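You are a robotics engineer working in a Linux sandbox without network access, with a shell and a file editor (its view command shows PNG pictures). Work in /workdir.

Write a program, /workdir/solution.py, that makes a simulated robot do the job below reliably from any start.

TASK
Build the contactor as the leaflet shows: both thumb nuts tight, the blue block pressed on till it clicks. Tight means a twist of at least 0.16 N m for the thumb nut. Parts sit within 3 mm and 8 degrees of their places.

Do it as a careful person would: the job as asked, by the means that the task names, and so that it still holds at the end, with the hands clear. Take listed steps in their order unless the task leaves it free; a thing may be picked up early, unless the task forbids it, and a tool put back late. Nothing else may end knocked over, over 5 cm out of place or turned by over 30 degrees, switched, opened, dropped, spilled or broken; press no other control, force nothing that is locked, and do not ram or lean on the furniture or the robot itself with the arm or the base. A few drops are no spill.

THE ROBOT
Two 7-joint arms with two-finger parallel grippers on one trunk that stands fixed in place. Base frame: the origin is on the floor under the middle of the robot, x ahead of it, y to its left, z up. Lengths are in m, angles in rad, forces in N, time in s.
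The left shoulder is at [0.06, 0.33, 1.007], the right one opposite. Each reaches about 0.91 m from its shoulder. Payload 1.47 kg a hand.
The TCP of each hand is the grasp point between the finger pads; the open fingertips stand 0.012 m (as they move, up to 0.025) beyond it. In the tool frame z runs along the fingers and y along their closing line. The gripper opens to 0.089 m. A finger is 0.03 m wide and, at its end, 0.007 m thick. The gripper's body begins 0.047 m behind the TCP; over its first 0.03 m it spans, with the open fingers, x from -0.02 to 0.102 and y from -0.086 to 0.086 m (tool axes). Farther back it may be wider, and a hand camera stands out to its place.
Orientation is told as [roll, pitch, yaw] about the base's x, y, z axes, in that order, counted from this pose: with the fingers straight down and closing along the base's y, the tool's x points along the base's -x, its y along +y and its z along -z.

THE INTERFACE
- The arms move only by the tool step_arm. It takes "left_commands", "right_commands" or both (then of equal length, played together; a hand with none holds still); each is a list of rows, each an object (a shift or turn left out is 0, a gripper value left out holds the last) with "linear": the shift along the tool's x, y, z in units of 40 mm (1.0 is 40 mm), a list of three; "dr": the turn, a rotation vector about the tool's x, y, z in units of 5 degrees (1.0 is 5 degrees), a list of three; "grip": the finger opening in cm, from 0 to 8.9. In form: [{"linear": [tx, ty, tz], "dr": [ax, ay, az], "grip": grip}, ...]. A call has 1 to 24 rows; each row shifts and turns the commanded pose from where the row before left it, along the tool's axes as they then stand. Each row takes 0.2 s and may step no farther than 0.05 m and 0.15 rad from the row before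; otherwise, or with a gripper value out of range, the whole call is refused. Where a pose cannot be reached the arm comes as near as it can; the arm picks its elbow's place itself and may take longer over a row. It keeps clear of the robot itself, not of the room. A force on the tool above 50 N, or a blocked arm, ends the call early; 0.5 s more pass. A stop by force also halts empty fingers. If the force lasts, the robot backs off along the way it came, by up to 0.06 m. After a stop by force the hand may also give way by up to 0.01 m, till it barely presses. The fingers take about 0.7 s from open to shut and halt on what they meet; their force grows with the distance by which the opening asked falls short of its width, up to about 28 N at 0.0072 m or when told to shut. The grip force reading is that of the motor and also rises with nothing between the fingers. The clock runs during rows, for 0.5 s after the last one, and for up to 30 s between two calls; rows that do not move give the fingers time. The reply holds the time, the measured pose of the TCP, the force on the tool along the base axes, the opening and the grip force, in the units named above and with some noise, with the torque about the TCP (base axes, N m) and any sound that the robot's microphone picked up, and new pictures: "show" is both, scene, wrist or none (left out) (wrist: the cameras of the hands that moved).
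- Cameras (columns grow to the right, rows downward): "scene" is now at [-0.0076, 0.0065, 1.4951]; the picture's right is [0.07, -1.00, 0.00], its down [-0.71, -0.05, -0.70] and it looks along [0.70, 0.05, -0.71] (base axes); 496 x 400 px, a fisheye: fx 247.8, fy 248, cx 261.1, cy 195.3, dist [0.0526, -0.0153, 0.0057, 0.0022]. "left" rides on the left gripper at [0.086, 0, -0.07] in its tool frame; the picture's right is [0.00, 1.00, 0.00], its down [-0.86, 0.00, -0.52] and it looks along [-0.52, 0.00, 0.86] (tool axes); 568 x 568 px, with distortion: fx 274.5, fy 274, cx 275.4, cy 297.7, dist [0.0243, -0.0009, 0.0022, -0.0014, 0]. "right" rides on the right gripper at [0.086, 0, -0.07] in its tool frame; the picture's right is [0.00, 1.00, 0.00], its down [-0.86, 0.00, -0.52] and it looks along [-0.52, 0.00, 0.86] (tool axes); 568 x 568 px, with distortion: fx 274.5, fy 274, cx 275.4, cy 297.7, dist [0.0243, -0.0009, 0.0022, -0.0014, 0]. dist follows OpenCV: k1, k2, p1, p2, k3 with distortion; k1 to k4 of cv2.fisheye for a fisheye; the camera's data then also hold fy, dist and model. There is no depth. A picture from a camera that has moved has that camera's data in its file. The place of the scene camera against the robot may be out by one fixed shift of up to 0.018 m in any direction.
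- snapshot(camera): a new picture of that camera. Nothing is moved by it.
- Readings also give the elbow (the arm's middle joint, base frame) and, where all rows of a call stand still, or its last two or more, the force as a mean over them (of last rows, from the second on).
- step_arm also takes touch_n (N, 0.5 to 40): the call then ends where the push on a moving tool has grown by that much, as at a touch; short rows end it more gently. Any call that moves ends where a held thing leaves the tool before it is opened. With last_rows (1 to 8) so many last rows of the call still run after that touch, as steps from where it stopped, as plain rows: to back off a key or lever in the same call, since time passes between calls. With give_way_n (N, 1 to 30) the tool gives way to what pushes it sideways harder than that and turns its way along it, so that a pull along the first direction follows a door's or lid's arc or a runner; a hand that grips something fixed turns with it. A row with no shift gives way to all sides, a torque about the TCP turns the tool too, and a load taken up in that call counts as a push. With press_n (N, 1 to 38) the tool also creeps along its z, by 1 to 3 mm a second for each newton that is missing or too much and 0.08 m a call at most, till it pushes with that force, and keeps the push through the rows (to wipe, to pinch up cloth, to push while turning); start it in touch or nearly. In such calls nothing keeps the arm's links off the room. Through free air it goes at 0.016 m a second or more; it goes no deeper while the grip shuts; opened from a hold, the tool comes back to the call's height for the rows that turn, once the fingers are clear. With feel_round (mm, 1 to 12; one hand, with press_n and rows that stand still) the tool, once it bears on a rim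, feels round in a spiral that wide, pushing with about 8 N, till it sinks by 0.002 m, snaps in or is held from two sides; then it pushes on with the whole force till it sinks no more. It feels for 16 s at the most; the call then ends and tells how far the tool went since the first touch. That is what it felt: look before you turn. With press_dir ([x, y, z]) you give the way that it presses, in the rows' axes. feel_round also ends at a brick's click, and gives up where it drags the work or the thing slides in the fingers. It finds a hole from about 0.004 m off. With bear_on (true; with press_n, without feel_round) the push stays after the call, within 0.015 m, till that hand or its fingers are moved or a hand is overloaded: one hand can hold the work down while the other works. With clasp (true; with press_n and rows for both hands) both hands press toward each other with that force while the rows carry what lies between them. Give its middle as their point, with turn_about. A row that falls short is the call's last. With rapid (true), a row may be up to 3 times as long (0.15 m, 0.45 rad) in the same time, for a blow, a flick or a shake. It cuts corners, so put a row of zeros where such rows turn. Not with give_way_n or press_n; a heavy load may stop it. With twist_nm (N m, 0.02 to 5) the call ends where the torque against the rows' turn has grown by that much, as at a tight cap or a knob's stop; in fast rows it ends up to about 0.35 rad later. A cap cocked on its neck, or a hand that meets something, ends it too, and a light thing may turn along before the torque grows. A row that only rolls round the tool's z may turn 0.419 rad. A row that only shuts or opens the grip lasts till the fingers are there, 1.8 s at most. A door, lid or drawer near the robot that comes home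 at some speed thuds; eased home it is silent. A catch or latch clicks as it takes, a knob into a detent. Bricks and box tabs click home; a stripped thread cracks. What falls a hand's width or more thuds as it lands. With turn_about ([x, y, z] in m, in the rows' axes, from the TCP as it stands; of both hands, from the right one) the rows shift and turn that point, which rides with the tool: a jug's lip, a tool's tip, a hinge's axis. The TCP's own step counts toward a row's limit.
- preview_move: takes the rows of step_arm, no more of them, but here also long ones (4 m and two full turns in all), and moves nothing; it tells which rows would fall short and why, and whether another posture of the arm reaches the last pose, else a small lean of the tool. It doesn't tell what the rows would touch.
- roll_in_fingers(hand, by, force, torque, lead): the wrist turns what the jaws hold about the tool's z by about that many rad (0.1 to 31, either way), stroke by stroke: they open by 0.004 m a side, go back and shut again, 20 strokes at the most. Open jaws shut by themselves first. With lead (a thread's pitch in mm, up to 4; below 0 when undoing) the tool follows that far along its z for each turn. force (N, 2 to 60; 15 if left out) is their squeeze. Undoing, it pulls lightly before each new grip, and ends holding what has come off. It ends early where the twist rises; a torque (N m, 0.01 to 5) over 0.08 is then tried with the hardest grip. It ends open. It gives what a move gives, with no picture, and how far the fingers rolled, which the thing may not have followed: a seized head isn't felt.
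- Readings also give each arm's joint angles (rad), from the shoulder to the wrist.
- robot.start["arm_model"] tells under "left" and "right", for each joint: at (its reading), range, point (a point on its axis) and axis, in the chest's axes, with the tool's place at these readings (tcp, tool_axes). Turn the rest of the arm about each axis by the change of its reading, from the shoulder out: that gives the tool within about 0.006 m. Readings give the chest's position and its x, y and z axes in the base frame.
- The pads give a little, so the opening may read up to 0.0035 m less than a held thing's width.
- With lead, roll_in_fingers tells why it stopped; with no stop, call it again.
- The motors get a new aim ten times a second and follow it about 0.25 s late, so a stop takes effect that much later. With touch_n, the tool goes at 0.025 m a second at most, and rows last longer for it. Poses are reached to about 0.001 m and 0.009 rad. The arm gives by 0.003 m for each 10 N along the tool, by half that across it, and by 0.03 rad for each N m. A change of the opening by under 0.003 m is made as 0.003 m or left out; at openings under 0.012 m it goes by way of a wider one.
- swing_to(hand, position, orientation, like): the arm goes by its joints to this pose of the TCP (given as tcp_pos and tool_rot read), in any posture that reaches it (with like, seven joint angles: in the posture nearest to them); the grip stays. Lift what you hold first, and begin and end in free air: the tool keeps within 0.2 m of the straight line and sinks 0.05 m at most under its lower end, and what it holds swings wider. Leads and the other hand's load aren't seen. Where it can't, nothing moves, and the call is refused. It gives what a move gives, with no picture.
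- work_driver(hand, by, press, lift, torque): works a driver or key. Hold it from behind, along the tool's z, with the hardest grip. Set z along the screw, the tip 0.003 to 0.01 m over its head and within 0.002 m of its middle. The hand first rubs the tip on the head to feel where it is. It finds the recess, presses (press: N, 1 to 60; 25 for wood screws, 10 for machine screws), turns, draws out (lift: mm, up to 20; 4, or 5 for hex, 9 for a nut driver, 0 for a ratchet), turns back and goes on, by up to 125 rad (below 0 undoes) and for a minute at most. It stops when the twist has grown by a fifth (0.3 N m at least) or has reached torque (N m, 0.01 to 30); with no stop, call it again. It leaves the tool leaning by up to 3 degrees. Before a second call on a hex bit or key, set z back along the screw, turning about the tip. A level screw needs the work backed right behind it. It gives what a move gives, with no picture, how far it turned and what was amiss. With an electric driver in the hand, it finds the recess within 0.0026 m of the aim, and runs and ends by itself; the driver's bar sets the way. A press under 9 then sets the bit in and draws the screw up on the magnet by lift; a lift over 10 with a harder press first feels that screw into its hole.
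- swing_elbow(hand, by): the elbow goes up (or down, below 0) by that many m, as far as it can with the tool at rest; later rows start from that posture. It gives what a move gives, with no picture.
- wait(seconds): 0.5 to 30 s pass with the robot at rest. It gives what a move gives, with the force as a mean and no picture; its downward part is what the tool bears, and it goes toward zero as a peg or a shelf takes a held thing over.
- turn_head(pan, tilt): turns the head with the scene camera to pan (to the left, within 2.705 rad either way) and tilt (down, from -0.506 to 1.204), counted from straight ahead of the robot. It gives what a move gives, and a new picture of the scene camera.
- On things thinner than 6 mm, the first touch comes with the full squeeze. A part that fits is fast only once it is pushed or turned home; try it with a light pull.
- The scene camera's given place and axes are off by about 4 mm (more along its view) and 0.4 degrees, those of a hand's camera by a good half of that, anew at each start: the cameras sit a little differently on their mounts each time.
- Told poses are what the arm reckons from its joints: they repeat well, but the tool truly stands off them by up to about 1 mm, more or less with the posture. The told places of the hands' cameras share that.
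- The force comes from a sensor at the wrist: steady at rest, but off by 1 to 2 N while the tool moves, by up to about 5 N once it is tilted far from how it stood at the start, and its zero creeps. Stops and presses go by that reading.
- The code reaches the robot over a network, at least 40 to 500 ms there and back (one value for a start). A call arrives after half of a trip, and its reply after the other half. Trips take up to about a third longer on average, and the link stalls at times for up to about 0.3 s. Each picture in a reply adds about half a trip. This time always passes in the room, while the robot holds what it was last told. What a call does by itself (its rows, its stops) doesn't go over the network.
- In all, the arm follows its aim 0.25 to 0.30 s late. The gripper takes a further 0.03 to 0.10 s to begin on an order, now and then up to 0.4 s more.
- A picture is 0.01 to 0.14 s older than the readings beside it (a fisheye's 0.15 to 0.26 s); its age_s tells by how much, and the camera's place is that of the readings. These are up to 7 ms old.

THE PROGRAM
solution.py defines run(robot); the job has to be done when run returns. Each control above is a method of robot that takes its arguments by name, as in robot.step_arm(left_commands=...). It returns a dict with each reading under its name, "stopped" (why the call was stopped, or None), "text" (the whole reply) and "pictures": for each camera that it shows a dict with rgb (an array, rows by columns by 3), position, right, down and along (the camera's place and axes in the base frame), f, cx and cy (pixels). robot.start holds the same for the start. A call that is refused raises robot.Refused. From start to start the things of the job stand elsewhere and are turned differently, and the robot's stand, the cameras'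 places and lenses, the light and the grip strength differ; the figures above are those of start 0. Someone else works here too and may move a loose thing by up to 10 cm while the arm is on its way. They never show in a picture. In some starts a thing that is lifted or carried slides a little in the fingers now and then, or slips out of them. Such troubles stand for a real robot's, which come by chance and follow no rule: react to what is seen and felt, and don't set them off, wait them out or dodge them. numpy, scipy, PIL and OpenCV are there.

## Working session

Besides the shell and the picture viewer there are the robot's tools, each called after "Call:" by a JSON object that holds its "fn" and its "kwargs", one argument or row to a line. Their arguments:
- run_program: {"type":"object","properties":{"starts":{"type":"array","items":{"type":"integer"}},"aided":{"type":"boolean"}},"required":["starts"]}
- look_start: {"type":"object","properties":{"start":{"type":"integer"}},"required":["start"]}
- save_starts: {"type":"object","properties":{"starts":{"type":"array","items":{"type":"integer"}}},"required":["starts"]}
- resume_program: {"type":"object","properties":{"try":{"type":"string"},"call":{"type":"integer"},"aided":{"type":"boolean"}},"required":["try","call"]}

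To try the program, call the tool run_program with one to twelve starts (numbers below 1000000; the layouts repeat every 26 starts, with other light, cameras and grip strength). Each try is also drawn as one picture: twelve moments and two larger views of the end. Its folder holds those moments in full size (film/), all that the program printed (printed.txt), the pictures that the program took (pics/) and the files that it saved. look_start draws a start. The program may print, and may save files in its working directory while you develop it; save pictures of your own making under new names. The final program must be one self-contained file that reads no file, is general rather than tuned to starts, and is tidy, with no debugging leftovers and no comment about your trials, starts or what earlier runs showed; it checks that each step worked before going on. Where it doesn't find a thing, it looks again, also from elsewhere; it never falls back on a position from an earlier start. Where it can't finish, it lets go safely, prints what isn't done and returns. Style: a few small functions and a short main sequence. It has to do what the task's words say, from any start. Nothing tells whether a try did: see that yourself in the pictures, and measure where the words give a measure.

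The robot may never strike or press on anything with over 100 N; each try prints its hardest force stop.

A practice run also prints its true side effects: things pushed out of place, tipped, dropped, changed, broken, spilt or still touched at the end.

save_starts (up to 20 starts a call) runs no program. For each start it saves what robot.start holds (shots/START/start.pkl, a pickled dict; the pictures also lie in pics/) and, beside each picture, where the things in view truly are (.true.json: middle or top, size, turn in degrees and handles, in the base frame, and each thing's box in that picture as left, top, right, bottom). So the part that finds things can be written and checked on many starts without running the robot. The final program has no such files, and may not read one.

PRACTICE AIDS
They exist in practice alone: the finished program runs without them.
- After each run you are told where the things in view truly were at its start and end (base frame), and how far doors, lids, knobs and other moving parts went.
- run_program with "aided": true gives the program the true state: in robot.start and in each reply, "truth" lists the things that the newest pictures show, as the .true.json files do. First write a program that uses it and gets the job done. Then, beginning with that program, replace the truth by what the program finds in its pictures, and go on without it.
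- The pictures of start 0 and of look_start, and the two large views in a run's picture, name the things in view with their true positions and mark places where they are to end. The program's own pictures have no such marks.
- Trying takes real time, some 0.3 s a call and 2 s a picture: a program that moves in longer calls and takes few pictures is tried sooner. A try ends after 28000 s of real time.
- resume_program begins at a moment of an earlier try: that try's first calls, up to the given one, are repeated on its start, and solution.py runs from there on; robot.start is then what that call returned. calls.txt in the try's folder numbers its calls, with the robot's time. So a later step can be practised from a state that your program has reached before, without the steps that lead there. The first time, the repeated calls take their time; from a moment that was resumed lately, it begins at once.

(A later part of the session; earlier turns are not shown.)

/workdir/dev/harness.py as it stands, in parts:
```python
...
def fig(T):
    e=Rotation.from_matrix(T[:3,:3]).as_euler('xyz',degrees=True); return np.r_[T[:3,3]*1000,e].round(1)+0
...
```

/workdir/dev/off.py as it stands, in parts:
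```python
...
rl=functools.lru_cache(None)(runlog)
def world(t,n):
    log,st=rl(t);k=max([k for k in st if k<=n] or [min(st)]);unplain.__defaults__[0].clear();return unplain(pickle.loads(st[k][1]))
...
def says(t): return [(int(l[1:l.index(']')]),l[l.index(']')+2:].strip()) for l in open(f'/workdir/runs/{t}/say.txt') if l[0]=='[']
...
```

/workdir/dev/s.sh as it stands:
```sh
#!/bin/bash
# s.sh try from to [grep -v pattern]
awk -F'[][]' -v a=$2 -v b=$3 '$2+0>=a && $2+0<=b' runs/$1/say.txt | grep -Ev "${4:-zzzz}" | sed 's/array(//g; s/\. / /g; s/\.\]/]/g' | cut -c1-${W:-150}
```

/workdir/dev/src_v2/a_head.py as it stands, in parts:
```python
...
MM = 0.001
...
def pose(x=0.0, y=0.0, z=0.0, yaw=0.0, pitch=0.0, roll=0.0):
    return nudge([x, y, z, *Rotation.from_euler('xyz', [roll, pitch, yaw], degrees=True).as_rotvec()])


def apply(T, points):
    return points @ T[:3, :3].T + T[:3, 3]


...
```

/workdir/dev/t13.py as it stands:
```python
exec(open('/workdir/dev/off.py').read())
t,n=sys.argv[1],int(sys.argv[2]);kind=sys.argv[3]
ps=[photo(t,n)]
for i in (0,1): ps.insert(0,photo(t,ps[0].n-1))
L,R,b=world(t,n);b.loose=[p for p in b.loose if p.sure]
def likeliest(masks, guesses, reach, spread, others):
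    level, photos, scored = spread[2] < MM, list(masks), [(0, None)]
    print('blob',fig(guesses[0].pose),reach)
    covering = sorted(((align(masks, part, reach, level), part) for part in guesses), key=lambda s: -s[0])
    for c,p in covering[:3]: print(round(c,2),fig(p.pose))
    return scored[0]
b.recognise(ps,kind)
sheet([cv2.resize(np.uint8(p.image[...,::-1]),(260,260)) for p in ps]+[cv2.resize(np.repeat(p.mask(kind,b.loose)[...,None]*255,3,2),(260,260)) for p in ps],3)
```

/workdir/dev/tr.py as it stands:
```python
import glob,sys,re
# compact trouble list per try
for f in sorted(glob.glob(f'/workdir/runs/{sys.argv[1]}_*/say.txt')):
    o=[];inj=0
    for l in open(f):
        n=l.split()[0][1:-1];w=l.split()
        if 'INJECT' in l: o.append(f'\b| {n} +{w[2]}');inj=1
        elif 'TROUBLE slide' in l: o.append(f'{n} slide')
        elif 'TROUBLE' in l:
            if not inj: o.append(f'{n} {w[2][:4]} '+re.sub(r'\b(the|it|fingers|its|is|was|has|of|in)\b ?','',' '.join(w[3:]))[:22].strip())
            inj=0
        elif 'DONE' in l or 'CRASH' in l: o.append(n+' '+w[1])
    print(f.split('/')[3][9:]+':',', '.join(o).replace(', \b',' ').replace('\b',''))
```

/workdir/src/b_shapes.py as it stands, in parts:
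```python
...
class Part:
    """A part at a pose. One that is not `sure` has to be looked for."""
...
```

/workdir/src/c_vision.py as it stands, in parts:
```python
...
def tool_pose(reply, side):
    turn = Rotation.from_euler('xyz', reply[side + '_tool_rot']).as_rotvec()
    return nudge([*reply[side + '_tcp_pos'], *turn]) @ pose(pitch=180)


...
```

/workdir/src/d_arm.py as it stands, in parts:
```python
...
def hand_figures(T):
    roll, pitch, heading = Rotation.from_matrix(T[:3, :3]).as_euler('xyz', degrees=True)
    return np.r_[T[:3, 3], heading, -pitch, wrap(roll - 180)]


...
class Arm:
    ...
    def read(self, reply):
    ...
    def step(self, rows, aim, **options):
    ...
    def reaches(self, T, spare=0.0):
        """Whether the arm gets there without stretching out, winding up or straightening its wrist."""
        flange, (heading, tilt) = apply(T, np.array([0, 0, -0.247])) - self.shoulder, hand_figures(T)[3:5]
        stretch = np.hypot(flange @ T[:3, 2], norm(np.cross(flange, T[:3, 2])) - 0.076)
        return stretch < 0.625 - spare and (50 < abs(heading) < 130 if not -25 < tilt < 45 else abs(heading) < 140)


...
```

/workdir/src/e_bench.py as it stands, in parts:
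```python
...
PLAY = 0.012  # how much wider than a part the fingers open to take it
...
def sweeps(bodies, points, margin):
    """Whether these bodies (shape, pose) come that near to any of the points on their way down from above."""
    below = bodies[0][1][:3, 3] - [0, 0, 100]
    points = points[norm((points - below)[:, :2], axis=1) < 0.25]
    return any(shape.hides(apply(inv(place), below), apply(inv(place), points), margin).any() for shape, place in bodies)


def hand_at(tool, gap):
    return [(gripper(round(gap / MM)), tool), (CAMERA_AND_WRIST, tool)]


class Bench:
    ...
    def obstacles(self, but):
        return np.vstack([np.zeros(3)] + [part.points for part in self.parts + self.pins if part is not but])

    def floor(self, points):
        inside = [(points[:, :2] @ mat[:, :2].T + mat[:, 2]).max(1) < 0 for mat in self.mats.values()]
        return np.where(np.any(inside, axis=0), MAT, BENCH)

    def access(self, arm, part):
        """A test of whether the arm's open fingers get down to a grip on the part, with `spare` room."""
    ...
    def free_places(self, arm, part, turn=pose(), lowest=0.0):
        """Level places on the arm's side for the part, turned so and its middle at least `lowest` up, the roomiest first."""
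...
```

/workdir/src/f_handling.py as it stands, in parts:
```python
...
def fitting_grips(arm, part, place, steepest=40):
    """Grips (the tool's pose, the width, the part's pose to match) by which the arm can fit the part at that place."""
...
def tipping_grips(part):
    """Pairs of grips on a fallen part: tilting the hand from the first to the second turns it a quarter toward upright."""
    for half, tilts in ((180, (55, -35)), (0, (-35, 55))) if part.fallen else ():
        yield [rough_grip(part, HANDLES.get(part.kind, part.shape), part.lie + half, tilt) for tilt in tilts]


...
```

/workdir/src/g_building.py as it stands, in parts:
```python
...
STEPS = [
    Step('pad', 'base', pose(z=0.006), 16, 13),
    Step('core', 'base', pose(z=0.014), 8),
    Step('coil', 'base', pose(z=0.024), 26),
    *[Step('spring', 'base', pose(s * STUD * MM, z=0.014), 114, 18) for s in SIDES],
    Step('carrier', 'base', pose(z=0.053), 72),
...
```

```bash
cd /workdir; python dev/tr.py 023 | cut -c1-520
```

```text
100: | 326 +terminal | 441 +terminal | 523 +terminal | 625 +terminal | 702 +bridge | 784 +bridge | 843 +bridge, 910 cove arm does not reach the | 939 +cover | 1021 +nut, 1051 nut did not get round | 1111 +nut, 1165 nut did not come tight, 1200 nut contactor no longer wh, 1212 nut contactor not found, 1220 nut contactor not found, 1228 nut contactor not found, 1230 CRASH
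102: 237 slide | 341 +terminal | 417 +terminal | 499 +terminal | 566 +terminal | 625 +terminal | 715 +terminal | 903 +bridge | 987 +bridge | 1092 +bridge, 1155 cove arm does not reach the, 1173 cove arm does not reach the, 1191 cove arm does not reach the, 1209 cove arm does not reach the, 1227 cove arm does not reach the, 1245 cove arm does not reach the, 1246 CRASH
104: | 88 +pad | 165 +core | 222 +coil | 279 +spring | 418 +spring, 554 spri cannot get at, 694 spri cannot get at, 814 spri cannot get at, 944 spri cannot get at, 1068 spri cannot get at, 1068 CRASH
106: 83 pad no longer where, 211 spri no longer where, 460 spri cannot get at, 568 spri not found, 678 spri not found, 794 spri cannot get at, 910 spri cannot get at, 1016 spri not found, 1018 CRASH
108: | 88 +pad | 149 +core, 170 core arm does not reach the, 188 core arm does not reach the, 206 core arm does not reach the, 224 core arm does not reach the, 242 core arm does not reach the, 243 CRASH
31: | 360 +terminal | 493 +terminal | 590 +terminal | 662 +terminal | 854 +bridge | 917 +bridge, 954 brid turned | 1033 +cover, 1139 cove not found, 1247 cove not found, 1355 cove not found, 1463 cove not found, 1571 cove not found, 1573 CRASH
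32: 117 slide, 303 hous no longer where | 368 +terminal | 498 +terminal | 578 +terminal | 654 +terminal | 822 +bridge | 926 +bridge, 956 brid did not close on, 985 brid did not close on | 1075 +cover, 1181 cove not found, 1289 cove not found, 1397 cove not found, 1505 cove not found, 1613 cove not found, 1615 CRASH
44: | 371 +terminal | 461 +terminal | 542 +terminal, 733 term could not be stood up, 919 term could not be stood up, 1105 term could not be stood up, 1291 term could not be stood up, 1477 term could not be stood up, 1477 CRASH
46: 142 slide | 369 +terminal | 426 +terminal, 655 term could not be stood up, 841 term could not be stood up, 1027 term could not be stood up, 1213 term could not be stood up, 1399 term could not be stood up, 1585 term could not be stood up, 1585 CRASH
47: 82 pad no longer where | 136 +pad | 244 +core | 350 +coil, 436 spri slipped out, 585 spri cannot get at, 703 spri cannot get at, 821 spri not found, 943 spri not found, 959 spri does not sit place, 961 CRASH
```

```bash
cd /workdir && cat > dev/c.py <<'E'
exec(open('/workdir/dev/off.py').read())
# c.py try a b hand -> compact calls
log,st=rl(sys.argv[1]);h=sys.argv[4]
for n in range(int(sys.argv[2]),int(sys.argv[3])+1):
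    name,kw,r=log[n];f=hand_figures(tool_pose(r,h));f[:3]*=1000
    print(n,name[:5],*[len(v) if k.endswith('commands') else k for k,v in kw.items() if name=='step_arm'],'|',*f.round().astype(int),'g%.1f'%(r[h+'_finger_gap']*1000),'F%.0f'%norm(r[h+'_wrist_force']),'STOP' if r['stopped'] else '',[k[6:50] for k in r if 'reach' in k or 'clear' in k] or '',r[h+'_joint angles'] if len(sys.argv)>5 else '')
E
dev/s.sh 023_start102 1150 1156; python dev/c.py 023_start102 1153 1155 right j; dev/s.sh 023_start108 165 170; python dev/c.py 023_start108 168 170 left j; dev/s.sh 023_start46 440 520 "locate|carry|HEARD"
```

```text
[1155] TROUBLE cover the arm does not reach there
[1155] ===== trouble t 2219.6
1153 step_ 4 | 758 -270 965 -9 20 0 g27.9 F2   [0.106, 0.562, 0.003, 1.388, -0.117, 0.86, 0.328]
1154 swing | 520 -360 1010 0 15 0 g27.9 F2   [-0.047, -0.241, -0.024, 2.251, 0.014, 0.873, -0.077]
1155 step_ 15 | 756 -216 919 -96 0 0 g27.9 F2  ['hand out of reach, approached as far as the '] [0.159, 1.178, 0.033, 0.342, -0.035, 1.621, 1.845]
[169] search core [0.68 0.01] 0.62 [674.7 7.2 739.7 0 0 88.9] T[0.3 -0.2 0.4] 0 0
[170] TROUBLE core the arm does not reach there
[170] ===== trouble t 364.9
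168 step_ 5 | 626 106 924 0 21 0 g25.5 F0   [0.143, 0.305, 0.288, 1.902, -0.375, 0.642, 0.667]
169 step_ 1 show | 626 108 924 0 21 0 g25.5 F1   [0.14, 0.304, 0.288, 1.906, -0.374, 0.641, 0.663]
170 step_ 14 | 666 -28 916 76 3 0 g25.5 F1  ['and out of reach, approached as far as the a'] [0.534, 1.141, 0.082, 0.419, -0.126, 1.592, 1.897]
[440] seated False 0.01 [0 0 0 0 0 0]
[446] search terminal [0.59 -0.14] 0.8 [594.8 -145 749 0 0 93.5] T[0.4 -0.7 0 ] -1 0
[455] gripped 0.0139 0.014 [3.47 -0.11 0.34]
[459] slid [-0.1 -0.1 0.1 0.3 0 0 ] [1.08 0.28 0.25 0.31 0.32 0.22 0.16] 0.0139 T[0 -0.8 0.1] -0 0
[461] slid [0.2 0 0 0.2 0 0 ] [1.11 0.36 0.33 0.39 0.39 0.28 0.21] 0.0139 T[0.6 -0.6 0 ] -0 0
[463] peck 0 [-0.1 -0.1 6.6 0.1 0 0.1]
[466] peck 1 [0.2 -0.4 6.4 0.6 -0.5 0.1]
[469] peck 2 [-0.7 0 6.5 0.1 -0.6 -0.4]
[471] slid [0.1 0.1 0 0.1 0 0.1] [1.11 0.36 0.3 0.48 0.39 0.27 0.2 ] 0.0139 T[0.3 -0.6 -0.5] 0 0
[473] peck 3 [0.6 -0.3 6.6 -0.5 -0.1 0.1]
[476] peck 4 [0.1 0.4 -0.3 -0.5 0.4 0.6]
[482] seated True 0.72 [0.1 0 0 0 0 1.2]
[484] ===== terminal t 904.3
[484] via [599.9 -283.8 755 101.8 90 0 ] [-86.84 -0 0 ] [-11.84 -0 0 ]
[494] gripped 0.0112 0.011 [-87.47 -0 -0.06]
[507] search terminal [0.61 -0.29] 0.8 [599.3 -284.6 756.1 103.4 90 0 ] T[-0.2 -1.1 -1.1] 29 90
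[507] via [600.1 -283.7 755 103.4 90 0 ] [-13.4 -0 0 ] [-13.4 -0 0 ]
[516] gripped 0.0112 0.011 [-13.5 0.11 0 ]
```

```bash
cd /workdir && dev/s.sh 023_start46 520 660 "locate|carry|HEARD|gripped" | cut -c1-110; dev/s.sh 023_start44 545 660 "locate|carry|HEARD|gripped|seated" | cut -c1-110
```

```text
[529] search terminal [0.61 -0.29] 0.78 [601.2 -282.9 756 106 90 0 ] T[0.2 -0.6 -1 ] -124 90
[529] via [600.4 -283.5 755 106 90 0 ] [-16.02 -0 0 ] [-16.02 -0 0 ]
[551] search terminal [0.61 -0.29] 0.78 [601.8 -279.6 755.6 107.1 90 0 ] T[-0.3 -0.8 -0.6] -16 90
[551] via [600.5 -283.4 755 107.1 90 0 ] [-17.05 -0 0 ] [-17.05 -0 0 ]
[573] search terminal [0.61 -0.29] 0.8 [601.7 -282.8 755.7 109.1 90 0 ] T[0.1 -1.4 -0.7] -78 90
[573] via [600.7 -283.2 755 109.1 90 0 ] [-19.09 -0 0 ] [-19.09 -0 0 ]
[595] search terminal [0.61 -0.29] 0.77 [601.9 -282.4 755.8 111 90 0 ] T[-1 -0.7 -0.8] -121 90
[595] via [601 -283.1 755 111 90 0 ] [-20.96 -0 0 ] [-20.96 -0 0 ]
[617] search terminal [0.61 -0.29] 0.76 [601 -282.8 755.7 113 90 0 ] T[-0.8 -1.2 -0.7] -109 90
[617] via [601.2 -283 755 113 90 0 ] [-22.97 -0 0 ] [-22.97 -0 0 ]
[639] search terminal [0.61 -0.29] 0.75 [601.9 -282.6 755.9 114.4 90 0 ] T[-0.6 -1.3 -0.9] -158 90
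[639] via [601.4 -222.9 755 114.4 90 0 ] [-24.43 -0 0 ] [-24.43 -0 0 ]
[655] TROUBLE terminal it could not be stood up within reach
[655] ===== trouble t 1227.1
[562] search terminal [0.64 -0.12] 0.8 [643.5 -127.1 751.4 90 0 -84.4] T[-0.6 0.6 0.4] -1 90
[562] via [650.8 -225.1 759.5 90 0 -9.4] [-84.39 -0 0 ] [-9.39 -0 0 ]
[584] search terminal [0.65 -0.23] 0.63 [648.2 -232 764.2 -90 0 -6.3] T[-0.8 -3 8.1] -4 90
[584] via [649.3 -236.2 765 0 0 -6.3] [83.72 -35 0 ] [83.72 55 -0 ]
[607] search terminal [0.65 -0.23] 0.89 [647 -236 758.6 -180 0 0.3] T[-0 1.3 -1.6] -0 173
[607] via [580.4 -224.1 755 98.6 -90 0 ] [8.62 -0 0 ] [8.62 -0 0 ]
[629] search terminal [0.58 -0.23] 0.76 [580.6 -224.3 756 101 -90 0 ] T[-0.4 0.4 -1 ] 83 90
[629] via [580.2 -223.9 755 101 -90 0 ] [11.04 -0 0 ] [11.04 -0 0 ]
[651] search terminal [0.58 -0.23] 0.76 [580.1 -223.6 755.6 102.8 -90 0 ] T[-0.2 -0.1 -0.6] -143 90
[651] via [580 -223.7 755 102.8 -90 0 ] [12.81 -0 0 ] [12.81 -0 0 ]
```

```bash
cd /workdir && python - <<'E'
exec(open('/workdir/dev/off.py').read())
L,R,b=world('023_start46',655);part=[p for p in b.loose if not p.sure][0];print(fig(part.pose),part.lie)
g=b.access(R,part);step=STEPS[len(b.built)-1];place=b.built[7].pose@step.seat
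for pair in tipping_grips(part): print([(hand_figures(t).round(2),round(w,3),g(t,w),g(t,w,.006)) for t,w,_ in pair])
qt=pose(yaw=part.lie, pitch=-90) @ pose(yaw=-part.lie)
P=b.free_places(R,part,qt,.022);print(len(P))
ok=[T for T in P if any(g(t,w,.006) for t,w,_ in fitting_grips(R,Part('terminal',T),place,12))];print(len(ok))
for (t,w,s),_ in tipping_grips(part): print([i for i,T in enumerate(ok) if g(T@inv(s)@t,w)][:5])
E
```

```text
[ 601.4 -222.9  755.   114.4   90.     0. ] -114.43310231464648
[(array([ 0.6 , -0.24,  0.78, 65.57, 55.  , -0.  ]), np.float64(0.036), True, True), (array([  0.61,  -0.23,   0.78,  65.57, -35.  ,   0.  ]), np.float64(0.036), True, True)]
[(array([   0.6 ,   -0.23,    0.78, -114.43,  -35.  ,    0.  ]), np.float64(0.036), True, True), (array([   0.61,   -0.22,    0.78, -114.43,   55.  ,    0.  ]), np.float64(0.036), False, False)]
938
313
[]
[]
```

```bash
cd /workdir && python - <<'E'
exec(open('/workdir/dev/off.py').read())
L,R,b=world('023_start46',655);part=[p for p in b.loose if not p.sure][0]
g=b.access(R,part);step=STEPS[len(b.built)-1];place=b.built[7].pose@step.seat
qt=pose(yaw=part.lie, pitch=-90) @ pose(yaw=-part.lie)
P=b.free_places(R,part,qt,.022)
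for (t,w,s),_ in tipping_grips(part):
  for T in P[:2]:
    e=T@inv(s)@t;pts=apply(e,hand_at(e,w+PLAY)[0][0].points);print(fig(T),hand_figures(e),R.reaches(e),(pts[:,2]-b.floor(pts)).min(),apply(inv(e),pts[pts[:,2].argmin()])*1000,sweeps(hand_at(e,w+PLAY),b.obstacles(part),MM))
E
```

```text
[ 599.3 -227.4  765.     0.     0.  -114.4] [  0.61  -0.21   0.78  65.57 -35.     0.  ] True 0.007443662552408914 [ 16.   -30.5   23.42] False
[ 599.3 -247.4  765.     0.     0.  -114.4] [  0.61  -0.23   0.78  65.57 -35.     0.  ] True 0.007443662552408914 [ 16.   -30.5   23.42] False
[ 599.3 -227.4  765.     0.     0.  -114.4] [   0.61   -0.21    0.77 -114.43   55.     -0.  ] False -0.00038639054936440154 [-16.   -24.5   23.42] True
[ 599.3 -247.4  765.     0.     0.  -114.4] [   0.61   -0.23    0.77 -114.43   55.     -0.  ] False -0.00038639054936440154 [-16.   -24.5   23.42] False
```

```bash
cd /workdir && dev/s.sh 023_start31 1033 1070 "locate|HEARD" | cut -c1-100;  n=$(grep -m1 "search cover" runs/023_start31/say.txt | sed 's/\[\([0-9]*\)\].*/\1/'); python dev/t13.py 023_start31 $n cover; cp pics/a.png pics/b.png; n=$(grep -m2 "search cover" runs/023_start32/say.txt | tail -1| sed 's/\[\([0-9]*\)\].*/\1/'); python dev/t13.py 023_start32 $n cover;python -c "
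import cv2,numpy as np
cv2.imwrite('pics/a.png',cv2.resize(np.hstack([cv2.imread('pics/b.png'),cv2.imread('pics/a.png')]),None,fx=.75,fy=.75,interpolation=cv2.INTER_AREA))"
```

```text
[1033] INJECT cover 19 27 [663.6 -95.9 867.6 0 0.1 -90.3]
[1035] TROUBLE cover it slipped out of the fingers
[1035] ===== trouble t 2156.4
[1047] seated False 0.02 [0 0 0 0 0 0]
[1053] search cover [0.66 -0.1 ] 0.1 [683.7 -56.7 741.6 0 0 65.8] T[4.3 -7.3 6.5] 7 90
[1059] search cover [0.6 -0.06] 0 None None
[1065] search cover [0.8 -0.06] 0 None NoneTraceback (most recent call last):
  File "/workdir/dev/t13.py", line 12, in <module>
    b.recognise(ps,kind)
    ~~~~~~~~~~~^^^^^^^^^
  File "<string>", line 709, in recognise
  File "<string>", line 502, in spot_lying
  File "/workdir/dev/t13.py", line 7, in likeliest
    level, photos, scored = spread[2] < MM, list(masks), [(0, None)]
                            ~~~~~~^^^
TypeError: 'bool' object is not subscriptable
Traceback (most recent call last):
  File "<string>", line 3, in <module>
    cv2.imwrite('pics/a.png',cv2.resize(np.hstack([cv2.imread('pics/b.png'),cv2.imread('pics/a.png')]),None,fx=.75,fy=.75,interpolation=cv2.INTER_AREA))
                                        ~~~~~~~~~^^^^^^^^^^^^^^^^^^^^^^^^^^^^^^^^^^^^^^^^^^^^^^^^^^^^^
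ValueError: all the input array dimensions except for the concatenation axis must match exactly, but along dimension 0, the array at index 0 has size 420 and the array at index 1 has size 520
```

View /workdir/pics/a.png

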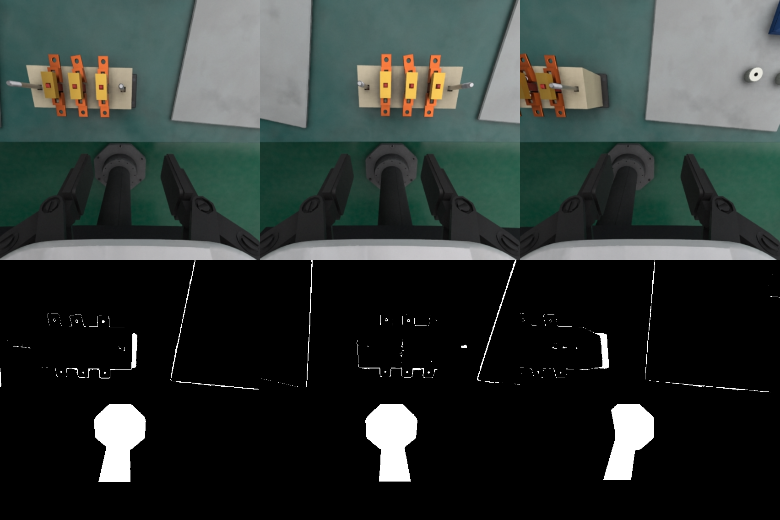

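```bash
cd /workdir && python - <<'E'
exec(open('/workdir/dev/off.py').read())
ims=[]
for t,a,b in (('023_start104',417,440),('023_start106',200,235),('023_start47',434,460)):
    log,st=rl(t);last=None;o=[]
    for n in list(range(a,b))+list(range(b,b+130)):
        s=sorted((tuple(x['centre']),x['tilt']) for x in log[n][2].get('truth',[]) if x['name'].endswith('spring'))
        new=[x for x in s if x not in [y[1] for y in o]]
        o+=[(n,x) for x in new]
    print(t,o[:7])
    print([l[:60] for n,l in says(t) if a<=n<b+230 and l.startswith(('search','INJ','HEARD')) and 'None' not in l][:7])
E
dev/s.sh 023_start100 1111 1202 "locate|carry|HEARD|slid" | cut -c1-110 | uniq | head -24
```

```text
023_start104 [(417, ((0.616, 0.071, 0.776), 0)), (417, ((0.62, 0.208, 0.782), 1)), (418, ((0.619, 0.096, 0.89), 1)), (419, ((0.684, 0.131, 0.746), 89)), (420, ((0.684, 0.131, 0.746), 90)), (455, ((0.683, 0.132, 0.746), 90)), (456, ((0.683, 0.131, 0.791), 90))]
['INJECT spring 16 26 [617.9 96. 864.9 -0.2 0. -90.3]', 'HEARD thud', 'search spring [0.62 0.1 ] 0.71 [677.8 110.4 743.6 -75. 90. 0', 'search spring [0.68 0.13] 0.72 [677.8 109.9 743.4 -75. 90. 0', 'search spring [0.8 0.06] 0.22 [936.6 105.5 802.5 -75. 90. 0.', 'search spring [0.8 -0.06] 0.3 [953. -43.7 756.7 -75. 90. 0. ', 'search spring [0.96 -0.02] 0.31 [950.1 -50.6 757.4 -75. 90. ']
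023_start106 [(219, ((0.681, 0.348, 0.77), 0)), (219, ((0.69, 0.299, 0.77), 0)), (332, ((0.681, 0.348, 0.77), 1)), (333, ((0.681, 0.348, 0.783), 0)), (334, ((0.623, 0.107, 0.903), 1)), (335, ((0.614, 0.071, 0.902), 1)), (337, ((0.614, 0.071, 0.895), 1))]
['search spring [0.8 0.06] 0.3 [988.4 4.7 735.7 -105. 90. 0. ]', 'search spring [0.98 0.03] 0.15 [979.7 36.6 730.5 0. 45. -105', 'search spring [0.8 0.06] 0.34 [958.8 88.8 765.5 -105. 90. 0.', 'search spring [0.95 0.11] 0.42 [974.6 62.4 748.3 -105. 90. 0', 'search spring [0.6 0.06] 0.18 [520.8 -142.5 744.8 0. 90. 0. ', 'search spring [0.8 0.24] 0.3 [958. 176.8 743.4 -105. 90. 0. ', 'search spring [0.95 0.2 ] 0.42 [965.1 102.4 747.4 75. 90. 0.']
023_start47 [(434, ((0.684, 0.384, 0.77), 1)), (435, ((0.685, 0.385, 0.782), 1)), (436, ((0.706, 0.309, 0.754), 90)), (441, ((0.615, 0.071, 0.776), 0)), (464, ((0.706, 0.308, 0.754), 90)), (465, ((0.706, 0.308, 0.768), 90)), (466, ((0.68, 0.269, 0.792), 90))]
['search spring [0.67 0.28] 0.71 [685.1 303.6 752.5 -15. 90. 0', 'search spring [0.68 0.27] 0.74 [680. 247.2 752.9 -90. 90. 0.', 'search spring [0.6 0.24] 0.72 [680.2 269.1 747.3 0. 0. 0. ] ', 'search spring [0.8 0.06] 0.27 [960.4 18.1 757.3 -60. 90. 0. ', 'search spring [0.97 0.04] 0.33 [980.4 81.1 747.4 -75. 90. 0.', 'search spring [0.99 0.1 ] 0.27 [965.8 80.3 779. -75. 90. 0. ', 'search spring [0.8 0.06] 0.24 [971.8 -42.8 736.9 0. 45. 135.']
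[1111] INJECT nut 27 30 [618 -93.8 866.8 -0.2 -0.1 -89.4]
[1113] TROUBLE nut it slipped out of the fingers
[1113] ===== trouble t 2578.8
[1125] seated False 0.29 [0 0 0 0 0 0]
[1131] search nut [0.62 -0.09] 0.79 [682.5 -95.2 740 0 0 -14.2] T[1.5 0.2 -0 ] 0 0
[1137] search nut [0.68 -0.1 ] 0.83 [682.6 -94.9 740.4 0 0 -3.3] T[1.4 -0.1 -0.4] 0 0
[1147] gripped 0.0235 0.024 [86.32 12.03 -0.11]
[1156] peck 0 [-0.5 0.3 7.4 0.2 0 -0.2]
[1159] peck 1 [-0.5 0.3 0.3 -0.5 0.1 0.5]
[1160] STOPPED the grip shut on nothing
[1160] roll [610.6 -55.3 897.7 -170.8 -6.6 -48.1] 10.804 the grip shut on nothing None
[1161] STOPPED the jaws are shut, and hold nothing
[1161] roll [610.7 -55.3 897.7 -170.8 -6.7 -48.1] 0.0 the jaws are shut, and hold nothing None
[1162] STOPPED the jaws are shut, and hold nothing
[1162] roll [610.7 -55.3 897.7 -170.8 -6.7 -48.1] 0.0 the jaws are shut, and hold nothing None
[1163] STOPPED the jaws are shut, and hold nothing
[1163] roll [610.7 -55.3 897.7 -170.8 -6.7 -48.1] 0.0 the jaws are shut, and hold nothing None
[1164] STOPPED the jaws are shut, and hold nothing
[1164] roll [610.7 -55.3 897.7 -170.8 -6.7 -48.1] 0.0 the jaws are shut, and hold nothing None
[1165] STOPPED the jaws are shut, and hold nothing
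[1165] roll [610.7 -55.3 897.7 -170.8 -6.7 -48.1] 0.0 the jaws are shut, and hold nothing None
[1165] TROUBLE nut it did not come tight
[1165] ===== trouble t 2738.0
[1178] seated True 0.87 [-0.1 0 5.2 0 0 -0.2]
```

```bash
cd /workdir && wc -l src/*.py && cat src/a_head.py src/b_shapes.py src/d_arm.py
```

```text
   69 src/a_head.py
  202 src/b_shapes.py
  233 src/c_vision.py
  135 src/d_arm.py
  181 src/e_bench.py
  177 src/f_handling.py
  193 src/g_building.py
 1190 total
"""Builds the contactor: every part is found and checked by fitting its model to the hand cameras' pictures."""
import collections
import contextlib
import functools
import itertools

import cv2
import numpy as np
from numpy.linalg import inv, norm
from scipy.ndimage import map_coordinates
from scipy.spatial import ConvexHull, cKDTree
from scipy.spatial.transform import Rotation

MM = 0.001
SIDES = (-1, 1)
BENCH, MAT = 0.74, 0.748


class Trouble(Exception):
    """A step that did not work."""


def expect(condition, otherwise):
    if not condition:
        raise Trouble(otherwise)


# ---------------------------------------------------------------- poses (4 x 4, angles in degrees)

def nudge(twist):
    T = np.eye(4)
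    T[:3, 3], T[:3, :3] = twist[:3], Rotation.from_rotvec(twist[3:]).as_matrix()
    return T


def twist_of(T):
    return np.r_[T[:3, 3], Rotation.from_matrix(T[:3, :3]).as_rotvec()]


def pose(x=0.0, y=0.0, z=0.0, yaw=0.0, pitch=0.0, roll=0.0):
    return nudge([x, y, z, *Rotation.from_euler('xyz', [roll, pitch, yaw], degrees=True).as_rotvec()])


def apply(T, points):
    return points @ T[:3, :3].T + T[:3, 3]


def raised(T, by):
    return pose(z=by) @ T


def at_height(T, z):
    return raised(T, z - T[2, 3])


def yaw_of(T, axis=0):
    return np.degrees(np.arctan2(T[1, axis], T[0, axis]))


def wrap(angle, period=360):
    return (angle + period / 2) % period - period / 2


def turned_in_place(T, twist):
    """T shifted along, and turned in its own place about, the base frame's axes."""
    origin = pose(*T[:3, 3])
    return origin @ nudge(twist) @ inv(origin) @ T


# ---------------------------------------------------------------- models (sizes in mm)

def box(length, width, z0, z1, x=0, y=0):
    return x, y, length / 2, width / 2, z0, z1, 0


def rod(diameter, z0, z1, x=0, y=0):
    return x, y, diameter / 2, diameter / 2, z0, z1, 1


def hole(piece):
    """The marks that a hole of this size leaves at both of its ends."""
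    return [(*piece[:4], z, z, piece[6]) for z in piece[4:6]]


def outline(x, y, a, b, z0, z1, is_rod):
    """Rows of (point, tangent, offset to a rod's flank, is a mark) along the edges of one piece."""
    def spaced(length):
        n = max(1, int(length / (0.8 * MM + length / 40)))
        return (np.arange(n)[:, None] + 0.5) / n

    def line(p, q, flank=0.0):
        d = np.subtract(q, p)
        s = spaced(norm(d))
        return np.c_[p + s * d, np.tile([*d / norm(d), flank, z0 == z1], (len(s), 1))]

    def ring(z):
        w = 2 * np.pi * spaced(2 * np.pi * a)
        c, s, zero = np.cos(w), np.sin(w), 0 * w
        return np.c_[x + a * c, y + a * s, z + zero, -s, c, zero, zero, zero + (z0 == z1)]

    corners = [(x - a, y - b), (x + a, y - b), (x + a, y + b), (x - a, y + b)]
    rows = []
    for z in sorted({z0, z1}):
        rows += [ring(z)] if is_rod else [line((*corners[i - 1], z), (*corners[i], z)) for i in range(4)]
    if z1 > z0:
        uprights = [((x, y), a), ((x, y), -a)] if is_rod else [(c, 0) for c in corners]
        rows += [line((*c, z0), (*c, z1), flank) for c, flank in uprights]
    return np.vstack(rows)


class Shape:
    """A body of upright boxes and rods. A piece of no height is a mark (a hole, a stripe) on a face."""

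    def __init__(self, *pieces):
        pieces = np.array(pieces, float) * ([MM] * 6 + [1])
        self.solids = pieces[pieces[:, 5] > pieces[:, 4]]
        self.hulls = [outline(*piece)[:, :3] for piece in self.solids]
        self.low, self.high = np.vstack(self.hulls).min(0), np.vstack(self.hulls).max(0)
        rows = np.vstack([outline(*piece) for piece in pieces])
        a = np.where(abs(rows[:, 5:6]) > 0.5, [1.0, 0, 0], [0, 0, 1.0])
        b = np.cross(rows[:, 3:6], a)
        quarters = sum(self.holds(rows[:, :3] + 0.1 * MM * (i * a + j * b)) * 1 for i in SIDES for j in SIDES)
        rows = rows[(quarters % 2 == 1) | rows[:, 6:].any(1)]
        self.points, self.tangents, self.flanks = rows[:, :3], rows[:, 3:6], rows[:, 6]

    def holds(self, points, grow=0.0):
        x, y, a, b, z0, z1, is_rod = self.solids.T
        u, v, z = (points[:, :1] - x) / (a + grow), (points[:, 1:2] - y) / (b + grow), points[:, 2:]
        across = np.where(is_rod, np.hypot(u, v), np.maximum(abs(u), abs(v)))
        return ((across < 1) & (z > z0 - grow) & (z < z1 + grow)).any(1)

    def hides(self, eye, points, grow):
        x, y, a, b, z0, z1, is_rod = self.solids.T
        d = points - eye + 1e-12
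        low = (np.c_[x - a, y - b, z0] - grow - eye) / d[:, None]
        high = (np.c_[x + a, y + b, z1] + grow - eye) / d[:, None]
        near, far = np.minimum(low, high).max(2), np.maximum(low, high).min(2)
        dx, dy, flat = x - eye[0], y - eye[1], (d[:, :2] ** 2).sum(1)[:, None]
        middle = (d[:, :1] * dx + d[:, 1:2] * dy) / flat
        half = np.sqrt(np.maximum(middle ** 2 - (dx ** 2 + dy ** 2 - (a + grow) ** 2) / flat, 0))
        near = np.where(is_rod, np.maximum(near, middle - half), near)
        far = np.where(is_rod, np.minimum(far, middle + half), far)
        return (np.maximum(near, 0) < np.minimum(far, 1)).any(1)

    def edge_points(self, eye):
        aside = np.cross(self.points - eye, [0, 0, 1])
        return self.points + aside * (self.flanks / (norm(aside, axis=1) + 1e-12))[:, None]


STUD, POLES, PEG = 62, (-34, 0, 34), 18.5
SHAPES = {
    'base': Shape(box(174.8, 65.5, 0, 6),
                  *[box(2.7, 24.8, 6, 22, s * 36) for s in SIDES],
                  *[box(22.65, 2.7, 6, 22, s * 23.33, t * 11.05) for s in SIDES for t in SIDES],
                  *[rod(13.6, 6, 7.5, s * STUD) for s in SIDES], *[rod(5.8, 7.5, 127, s * STUD) for s in SIDES]),
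    'pad': Shape(box(67, 17.8, 0, 7)),
    'core': Shape(box(68, 17.9, 0, 10.2), box(16, 17.9, 10.2, 35.8),
                  *[box(8, 17.9, 10.2, 35.8, s * 30) for s in SIDES],
                  *[box(2.1, 17.9, 35.8, 35.8, s * 30) for s in SIDES]),
    'coil': Shape(box(49.2, 46.2, 0, 2.3), box(49.2, 46.2, 21.5, 23.8), *hole(box(17.1, 19.1, 0, 23.8))),
    'spring': Shape(rod(13, 0, 44)),
    'pin': Shape(rod(6, 0, 20)),
    'carrier': Shape(box(140.8, 17.8, 4.3, 13.8), box(68, 16, 0, 4.3),
                     *[box(10, 10, 13.8, 38.6, x) for x in POLES], *[box(5, 5, 38.6, 51, x) for x in POLES],
                     *hole(rod(7.2, 4.3, 13.8, STUD)), *hole(rod(7.2, 4.3, 13.8, -STUD))),
    'housing': Shape(box(150.2, 58.2, 0, 72), *[box(11.7, 11.7, 72, 72, x) for x in POLES],
                     *[box(5.1, 6.1, 72, 79, x, s * PEG) for x in POLES for s in SIDES],
                     *[box(7.3, 7.3, 72, 72, s * STUD) for s in SIDES]),
    'terminal': Shape(box(14, 18, 0, 10, 0, -2.5), box(14, 17.5, 0, 2.5, 0, 15.25), *hole(box(5.7, 6.7, 0, 10)),
                      rod(6.6, 11, 11, 0, -7.5), *hole(rod(5.8, 0, 2.5, 0, 17))),
    'bridge': Shape(box(14.1, 32, 0, 9), *hole(box(5.7, 5.7, 0, 9))),
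    'cover': Shape(box(149.7, 57.9, 4.5, 36), box(20, 26, 36, 41.8), *[box(3, 57.9, 0, 4.5, s * 73.35) for s in SIDES],
                   *[box(7.4, 7.4, 36, 36, s * STUD) for s in SIDES]),
    'nut': Shape(rod(22.8, 0, 14), *hole(rod(6.3, 0, 14))),
    'block': Shape(box(43.8, 45.8, 0, 23.4), box(43.8, 19.4, 23.4, 30.7), box(8.2, 8.2, 32.6, 32.6), box(21, 27, 0, 0),
                   *[rod(6.8, 25, 25, s * 11, t * 16.5) for s in SIDES for t in SIDES]),
}
# The ranges of Photo.tones by which each part is first picked out.
DARK = dict(red=(-0.15, 0.15), yellow=(-0.12, 0.12), bright=(-9, 0.0))
COLOURS = {
    'base': DARK,
    'pad': dict(red=(0.6, 9), yellow=(-0.2, 0.25)),
    'core': dict(red=(-0.15, 0.5), yellow=(-0.12, 0.4), busy=(0.11, 9)),
    'coil': dict(red=(-0.05, 0.4), yellow=(0.045, 9)),
    'spring': dict(red=(-0.3, 0.1), yellow=(-0.08, 0.15), bright=(-0.5, 9), busy=(0.11, 9)),
    'carrier': dict(red=(0.45, 9), yellow=(-0.2, 0.25)),
    'housing': dict(red=(-0.05, 0.25), yellow=(0.07, 0.4)),
    'terminal': dict(red=(0.3, 9), yellow=(0.22, 9)),
    'bridge': dict(red=(0, 0.35), yellow=(0.4, 9)),
    'cover': DARK,
    'nut': dict(red=(-0.1, 0.1), yellow=(-0.05, 0.2), bright=(0.5, 9), busy=(0.11, 9)),
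    'block': dict(red=(-9, -0.1), yellow=(-9, -0.22)),
    'iron': dict(DARK, bright=(-9, 0.22)),
    'shaded iron': dict(DARK, bright=(-9, 0.08)),
    'steel': dict(red=(-0.15, 0.15), yellow=(-0.1, 0.2), bright=(0.2, 9)),
}
# Grey parts stand out in other ways, by how they lie and on what.
LOOKS = {kind: [kind] for kind in SHAPES} | dict(core=['core', 'iron', 'shaded iron', 'cover'], nut=['nut', 'steel', 'spring'])
SYMMETRY = dict.fromkeys(SHAPES, 180) | {'terminal': 360, 'spring': 1, 'nut': 1}
# How far from upright a part is looked for. Some are the same upside down.
STEEPEST = dict.fromkeys(SHAPES, 180) | dict(base=0, housing=0, cover=0, pad=90, coil=90, spring=90, bridge=90, nut=90)


class Part:
    """A part at a pose. One that is not `sure` has to be looked for."""

    def __init__(self, kind, place, sure=True):
        self.kind, self.shape, self.pose, self.sure = kind, SHAPES[kind], place, sure

    @property
    def middle(self):
        return apply(self.pose, (self.shape.low + self.shape.high) / 2)

    @property
    def points(self):
        return apply(self.pose, self.shape.points)

    @property
    def bottom(self):
        return self.points[:, 2].min()

    @property
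    def top(self):
        return self.points[:, 2].max()

    @property
    def upright(self):
        return self.pose[2, 2] > 0.9999

    @property
    def fallen(self):
        return self.pose[2, 2] < 0.7

    @property
    def lie(self):
        """The heading of a fallen part's top or, if it is upside down, of its front."""
        return yaw_of(self.pose, 2 if self.pose[2, 2] > -0.7 else 1)

    def moved_to(self, middle):
        """The part with its middle there, or as much higher as keeps it out of the bench."""
        x, y, z = middle - self.middle
        return Part(self.kind, pose(x, y, max(z, BENCH - 3 * MM - self.bottom)) @ self.pose)

    def levelled(self):
        """The part laid flat on its nearest face."""
        i = abs(self.pose[2, :3]).argmax()
        turn = Rotation.align_vectors([[0, 0, np.sign(self.pose[2, i])]], [self.pose[:3, i]])[0]
        return Part(self.kind, nudge([0, 0, 0, *turn.as_rotvec()]) @ self.pose).moved_to(self.middle)

    def alike(self):
        """The poses in which the part looks as it does now."""
        return [self.pose @ pose(yaw=yaw) for yaw in range(0, 360, max(SYMMETRY[self.kind], 30))]


def fingertip(gap):
    """How far the fingertips stand beyond the TCP at this opening."""
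    return np.sqrt(0.055 ** 2 - (gap / 2 - 0.009) ** 2) - 0.030


@functools.lru_cache(None)
def gripper(gap_mm):
    tip, y = fingertip(gap_mm * MM) / MM, gap_mm / 2
    return Shape(box(58, max(gap_mm, 16) + 84, -150, -46, 5),
                 *[box(32, 7, tip - 40, tip + 0.5, 0, s * (y + 3.5)) for s in SIDES],
                 *[box(22, 12, tip - 46, tip - 10, 0, s * (y + 9)) for s in SIDES],
                 *[box(30, 38, tip - 70, tip - 34, 0, s * (y + 21)) for s in SIDES])


CAMERA_AND_WRIST = Shape(box(26, 30, -90, -61, 86), box(72, 30, -135, -75, 76), box(30, 60, -128, -76, -49), box(84, 100, -260, -90))


# ---------------------------------------------------------------- moving

CLEAR = BENCH + 0.15  # nothing on the bench stands this high


def hand_pose(x, y, z, heading=0.0, tilt=0.0, roll=0.0):
    """Fingers down, the camera toward `heading`; `tilt` swings the fingertips that way."""
    return pose(x, y, z, heading, -tilt, 180 + roll)


def hand_figures(T):
    roll, pitch, heading = Rotation.from_matrix(T[:3, :3]).as_euler('xyz', degrees=True)
    return np.r_[T[:3, 3], heading, -pitch, wrap(roll - 180)]


def path_between(start, end, stride):
    a, b = hand_figures(start), hand_figures(end)
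    count = int(max(norm((b - a)[:3]) / stride, norm((b - a)[3:]) / 7)) + 1
    return [hand_pose(*figures) for figures in np.linspace(a, b, count + 1)[1:]]


def overhead(grasp):
    """A pose from which the camera looks steeply down on what the fingers would hold at `grasp`."""
    x, y, z, heading, tilt, _ = hand_figures(grasp)
    tilt = np.clip(tilt, 0, 40)
    return pose(x, y, 0, heading) @ hand_pose(0.06 * (tilt / 45 - 1), 0, max(z + 0.08, CLEAR + 0.025), 0, tilt)


class Arm:
    """One arm. `pose` is where the tool reads, `aim` where it was told to be, `held` its `load`'s pose in the tool."""

    def __init__(self, robot, side):
        self.robot, self.side, self.sign = robot, side, 1 if side == 'left' else -1
        self.shoulder = np.add(robot.start['arm_model'][side]['point'][1], robot.start['chest position'])
        self.mount, self.load, self.held = np.eye(4), None, None
        self.read(robot.start)

    def read(self, reply):
        self.pose = self.aim = tool_pose(reply, self.side)
        self.gap, self.squeezing = reply[self.side + '_finger_gap'], reply[self.side + '_grasp_force'] > 8
        if self.load:
            self.load.pose = self.pose @ self.held
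            if self.gap < 3 * MM or 'left the tool' in str(reply['stopped']):
                self.load = None
                raise Trouble('it slipped out of the fingers')
        return reply

    def step(self, rows, aim, **options):
        reply = self.read(self.robot.step_arm(**{self.side + '_commands': rows}, **options))
        if reply['stopped']:
            aim = at_height(aim, self.pose[2, 3])
        lag = twist_of(inv(aim) @ self.pose)
        if norm(lag[:3]) < 2.5 * MM and norm(lag[3:]) < 0.02:
            self.aim = aim @ nudge(0.15 * lag)
        return reply

    def follow(self, path, **options):
        """Whether the tool went all the way. Only a move with `touch_n` may end early."""
        for i in range(0, len(path), 24):
            leg = path[i:i + 24]
            twists = [twist_of(inv(p) @ q) for p, q in zip([self.aim] + leg, leg)]
            rows = [{'linear': (t[:3] / 0.04).tolist(), 'dr': (np.degrees(t[3:]) / 5).tolist()} for t in twists]
            if self.step(rows, leg[-1], **options)['stopped']:
                expect(options, 'the arm met something')
                return False
            expect(norm((self.pose - leg[-1])[:3, 3]) < 0.01, 'the arm does not reach there')
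        return True

    def move(self, target, stride=0.04, **options):
        return self.follow(path_between(self.aim, target, stride), **options)

    def grip(self, gap):
        self.step([{'grip': min(gap * 100, 8.9)}, {}], self.aim)

    def release(self):
        self.load = None
        self.grip(self.gap + 0.008)

    def lower_to(self, target):
        """Across at the hand's height, then gently down. Where it touches something, it backs off a little."""
        self.move(at_height(target, self.aim[2, 3]))
        arrived = self.move(target, 0.005, touch_n=4)
        if not arrived:
            self.move(raised(self.aim, 1.5 * MM))
        return arrived

    def travel(self, target):
        """With an empty hand: up, across above everything and down."""
        if self.aim[2, 3] < CLEAR + 0.02:
            self.move(at_height(self.aim, CLEAR + 0.025))
        expect(self.move(target) if target[2, 3] > CLEAR + 0.02 else self.lower_to(target), 'the hand met something')

    def look(self, target=None):
        if target is not None:
            self.travel(target)
        return Photo(self.step([{}], self.aim, show='wrist'), self.side, self.mount)

    def look_around(self, x, y):
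        """Pictures from straight above a place on the bench and from both sides of it."""
        photos = []
        for aside in (0, -0.1 * self.sign, 0.1 * self.sign):
            tool = hand_pose(x, y + aside, CLEAR + 0.13, 0, np.interp(x, (0.55, 0.8), (10, 30))) @ pose(-0.086, 0, 0.07)
            while not self.reaches(tool):
                tool = pose(-0.01) @ tool
            photos.append(self.look(tool))
        return photos

    def park(self):
        """Out of the other arm's way, with the elbow set upright again."""
        home = hand_pose(0.52, self.sign * 0.36, CLEAR + 0.12, 0, 15)
        if abs(self.pose - home).max() < 0.02:
            return
        self.move(at_height(self.aim, max(self.aim[2, 3], CLEAR + 0.075)))
        turn = Rotation.from_matrix((home @ pose(pitch=180))[:3, :3]).as_euler('xyz')
        try:
            self.read(self.robot.swing_to(hand=self.side, position=home[:3, 3].tolist(), orientation=turn.tolist(),
                                          like=[0, 0, 0, 2, 0, 1, 0]))
        except self.robot.Refused:
            say('SWING REFUSED')  #D
            self.move(home)

    def reaches(self, T, spare=0.0):
        """Whether the arm gets there without stretching out, winding up or straightening its wrist."""
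        flange, (heading, tilt) = apply(T, np.array([0, 0, -0.247])) - self.shoulder, hand_figures(T)[3:5]
        stretch = np.hypot(flange @ T[:3, 2], norm(np.cross(flange, T[:3, 2])) - 0.076)
        return stretch < 0.625 - spare and (50 < abs(heading) < 130 if not -25 < tilt < 45 else abs(heading) < 140)


def arm_at(arms, y):
    """The arm on that side of the bench, with the other one out of its way."""
    near, far = arms if y > 0 else arms[::-1]
    far.park()
    return near
```

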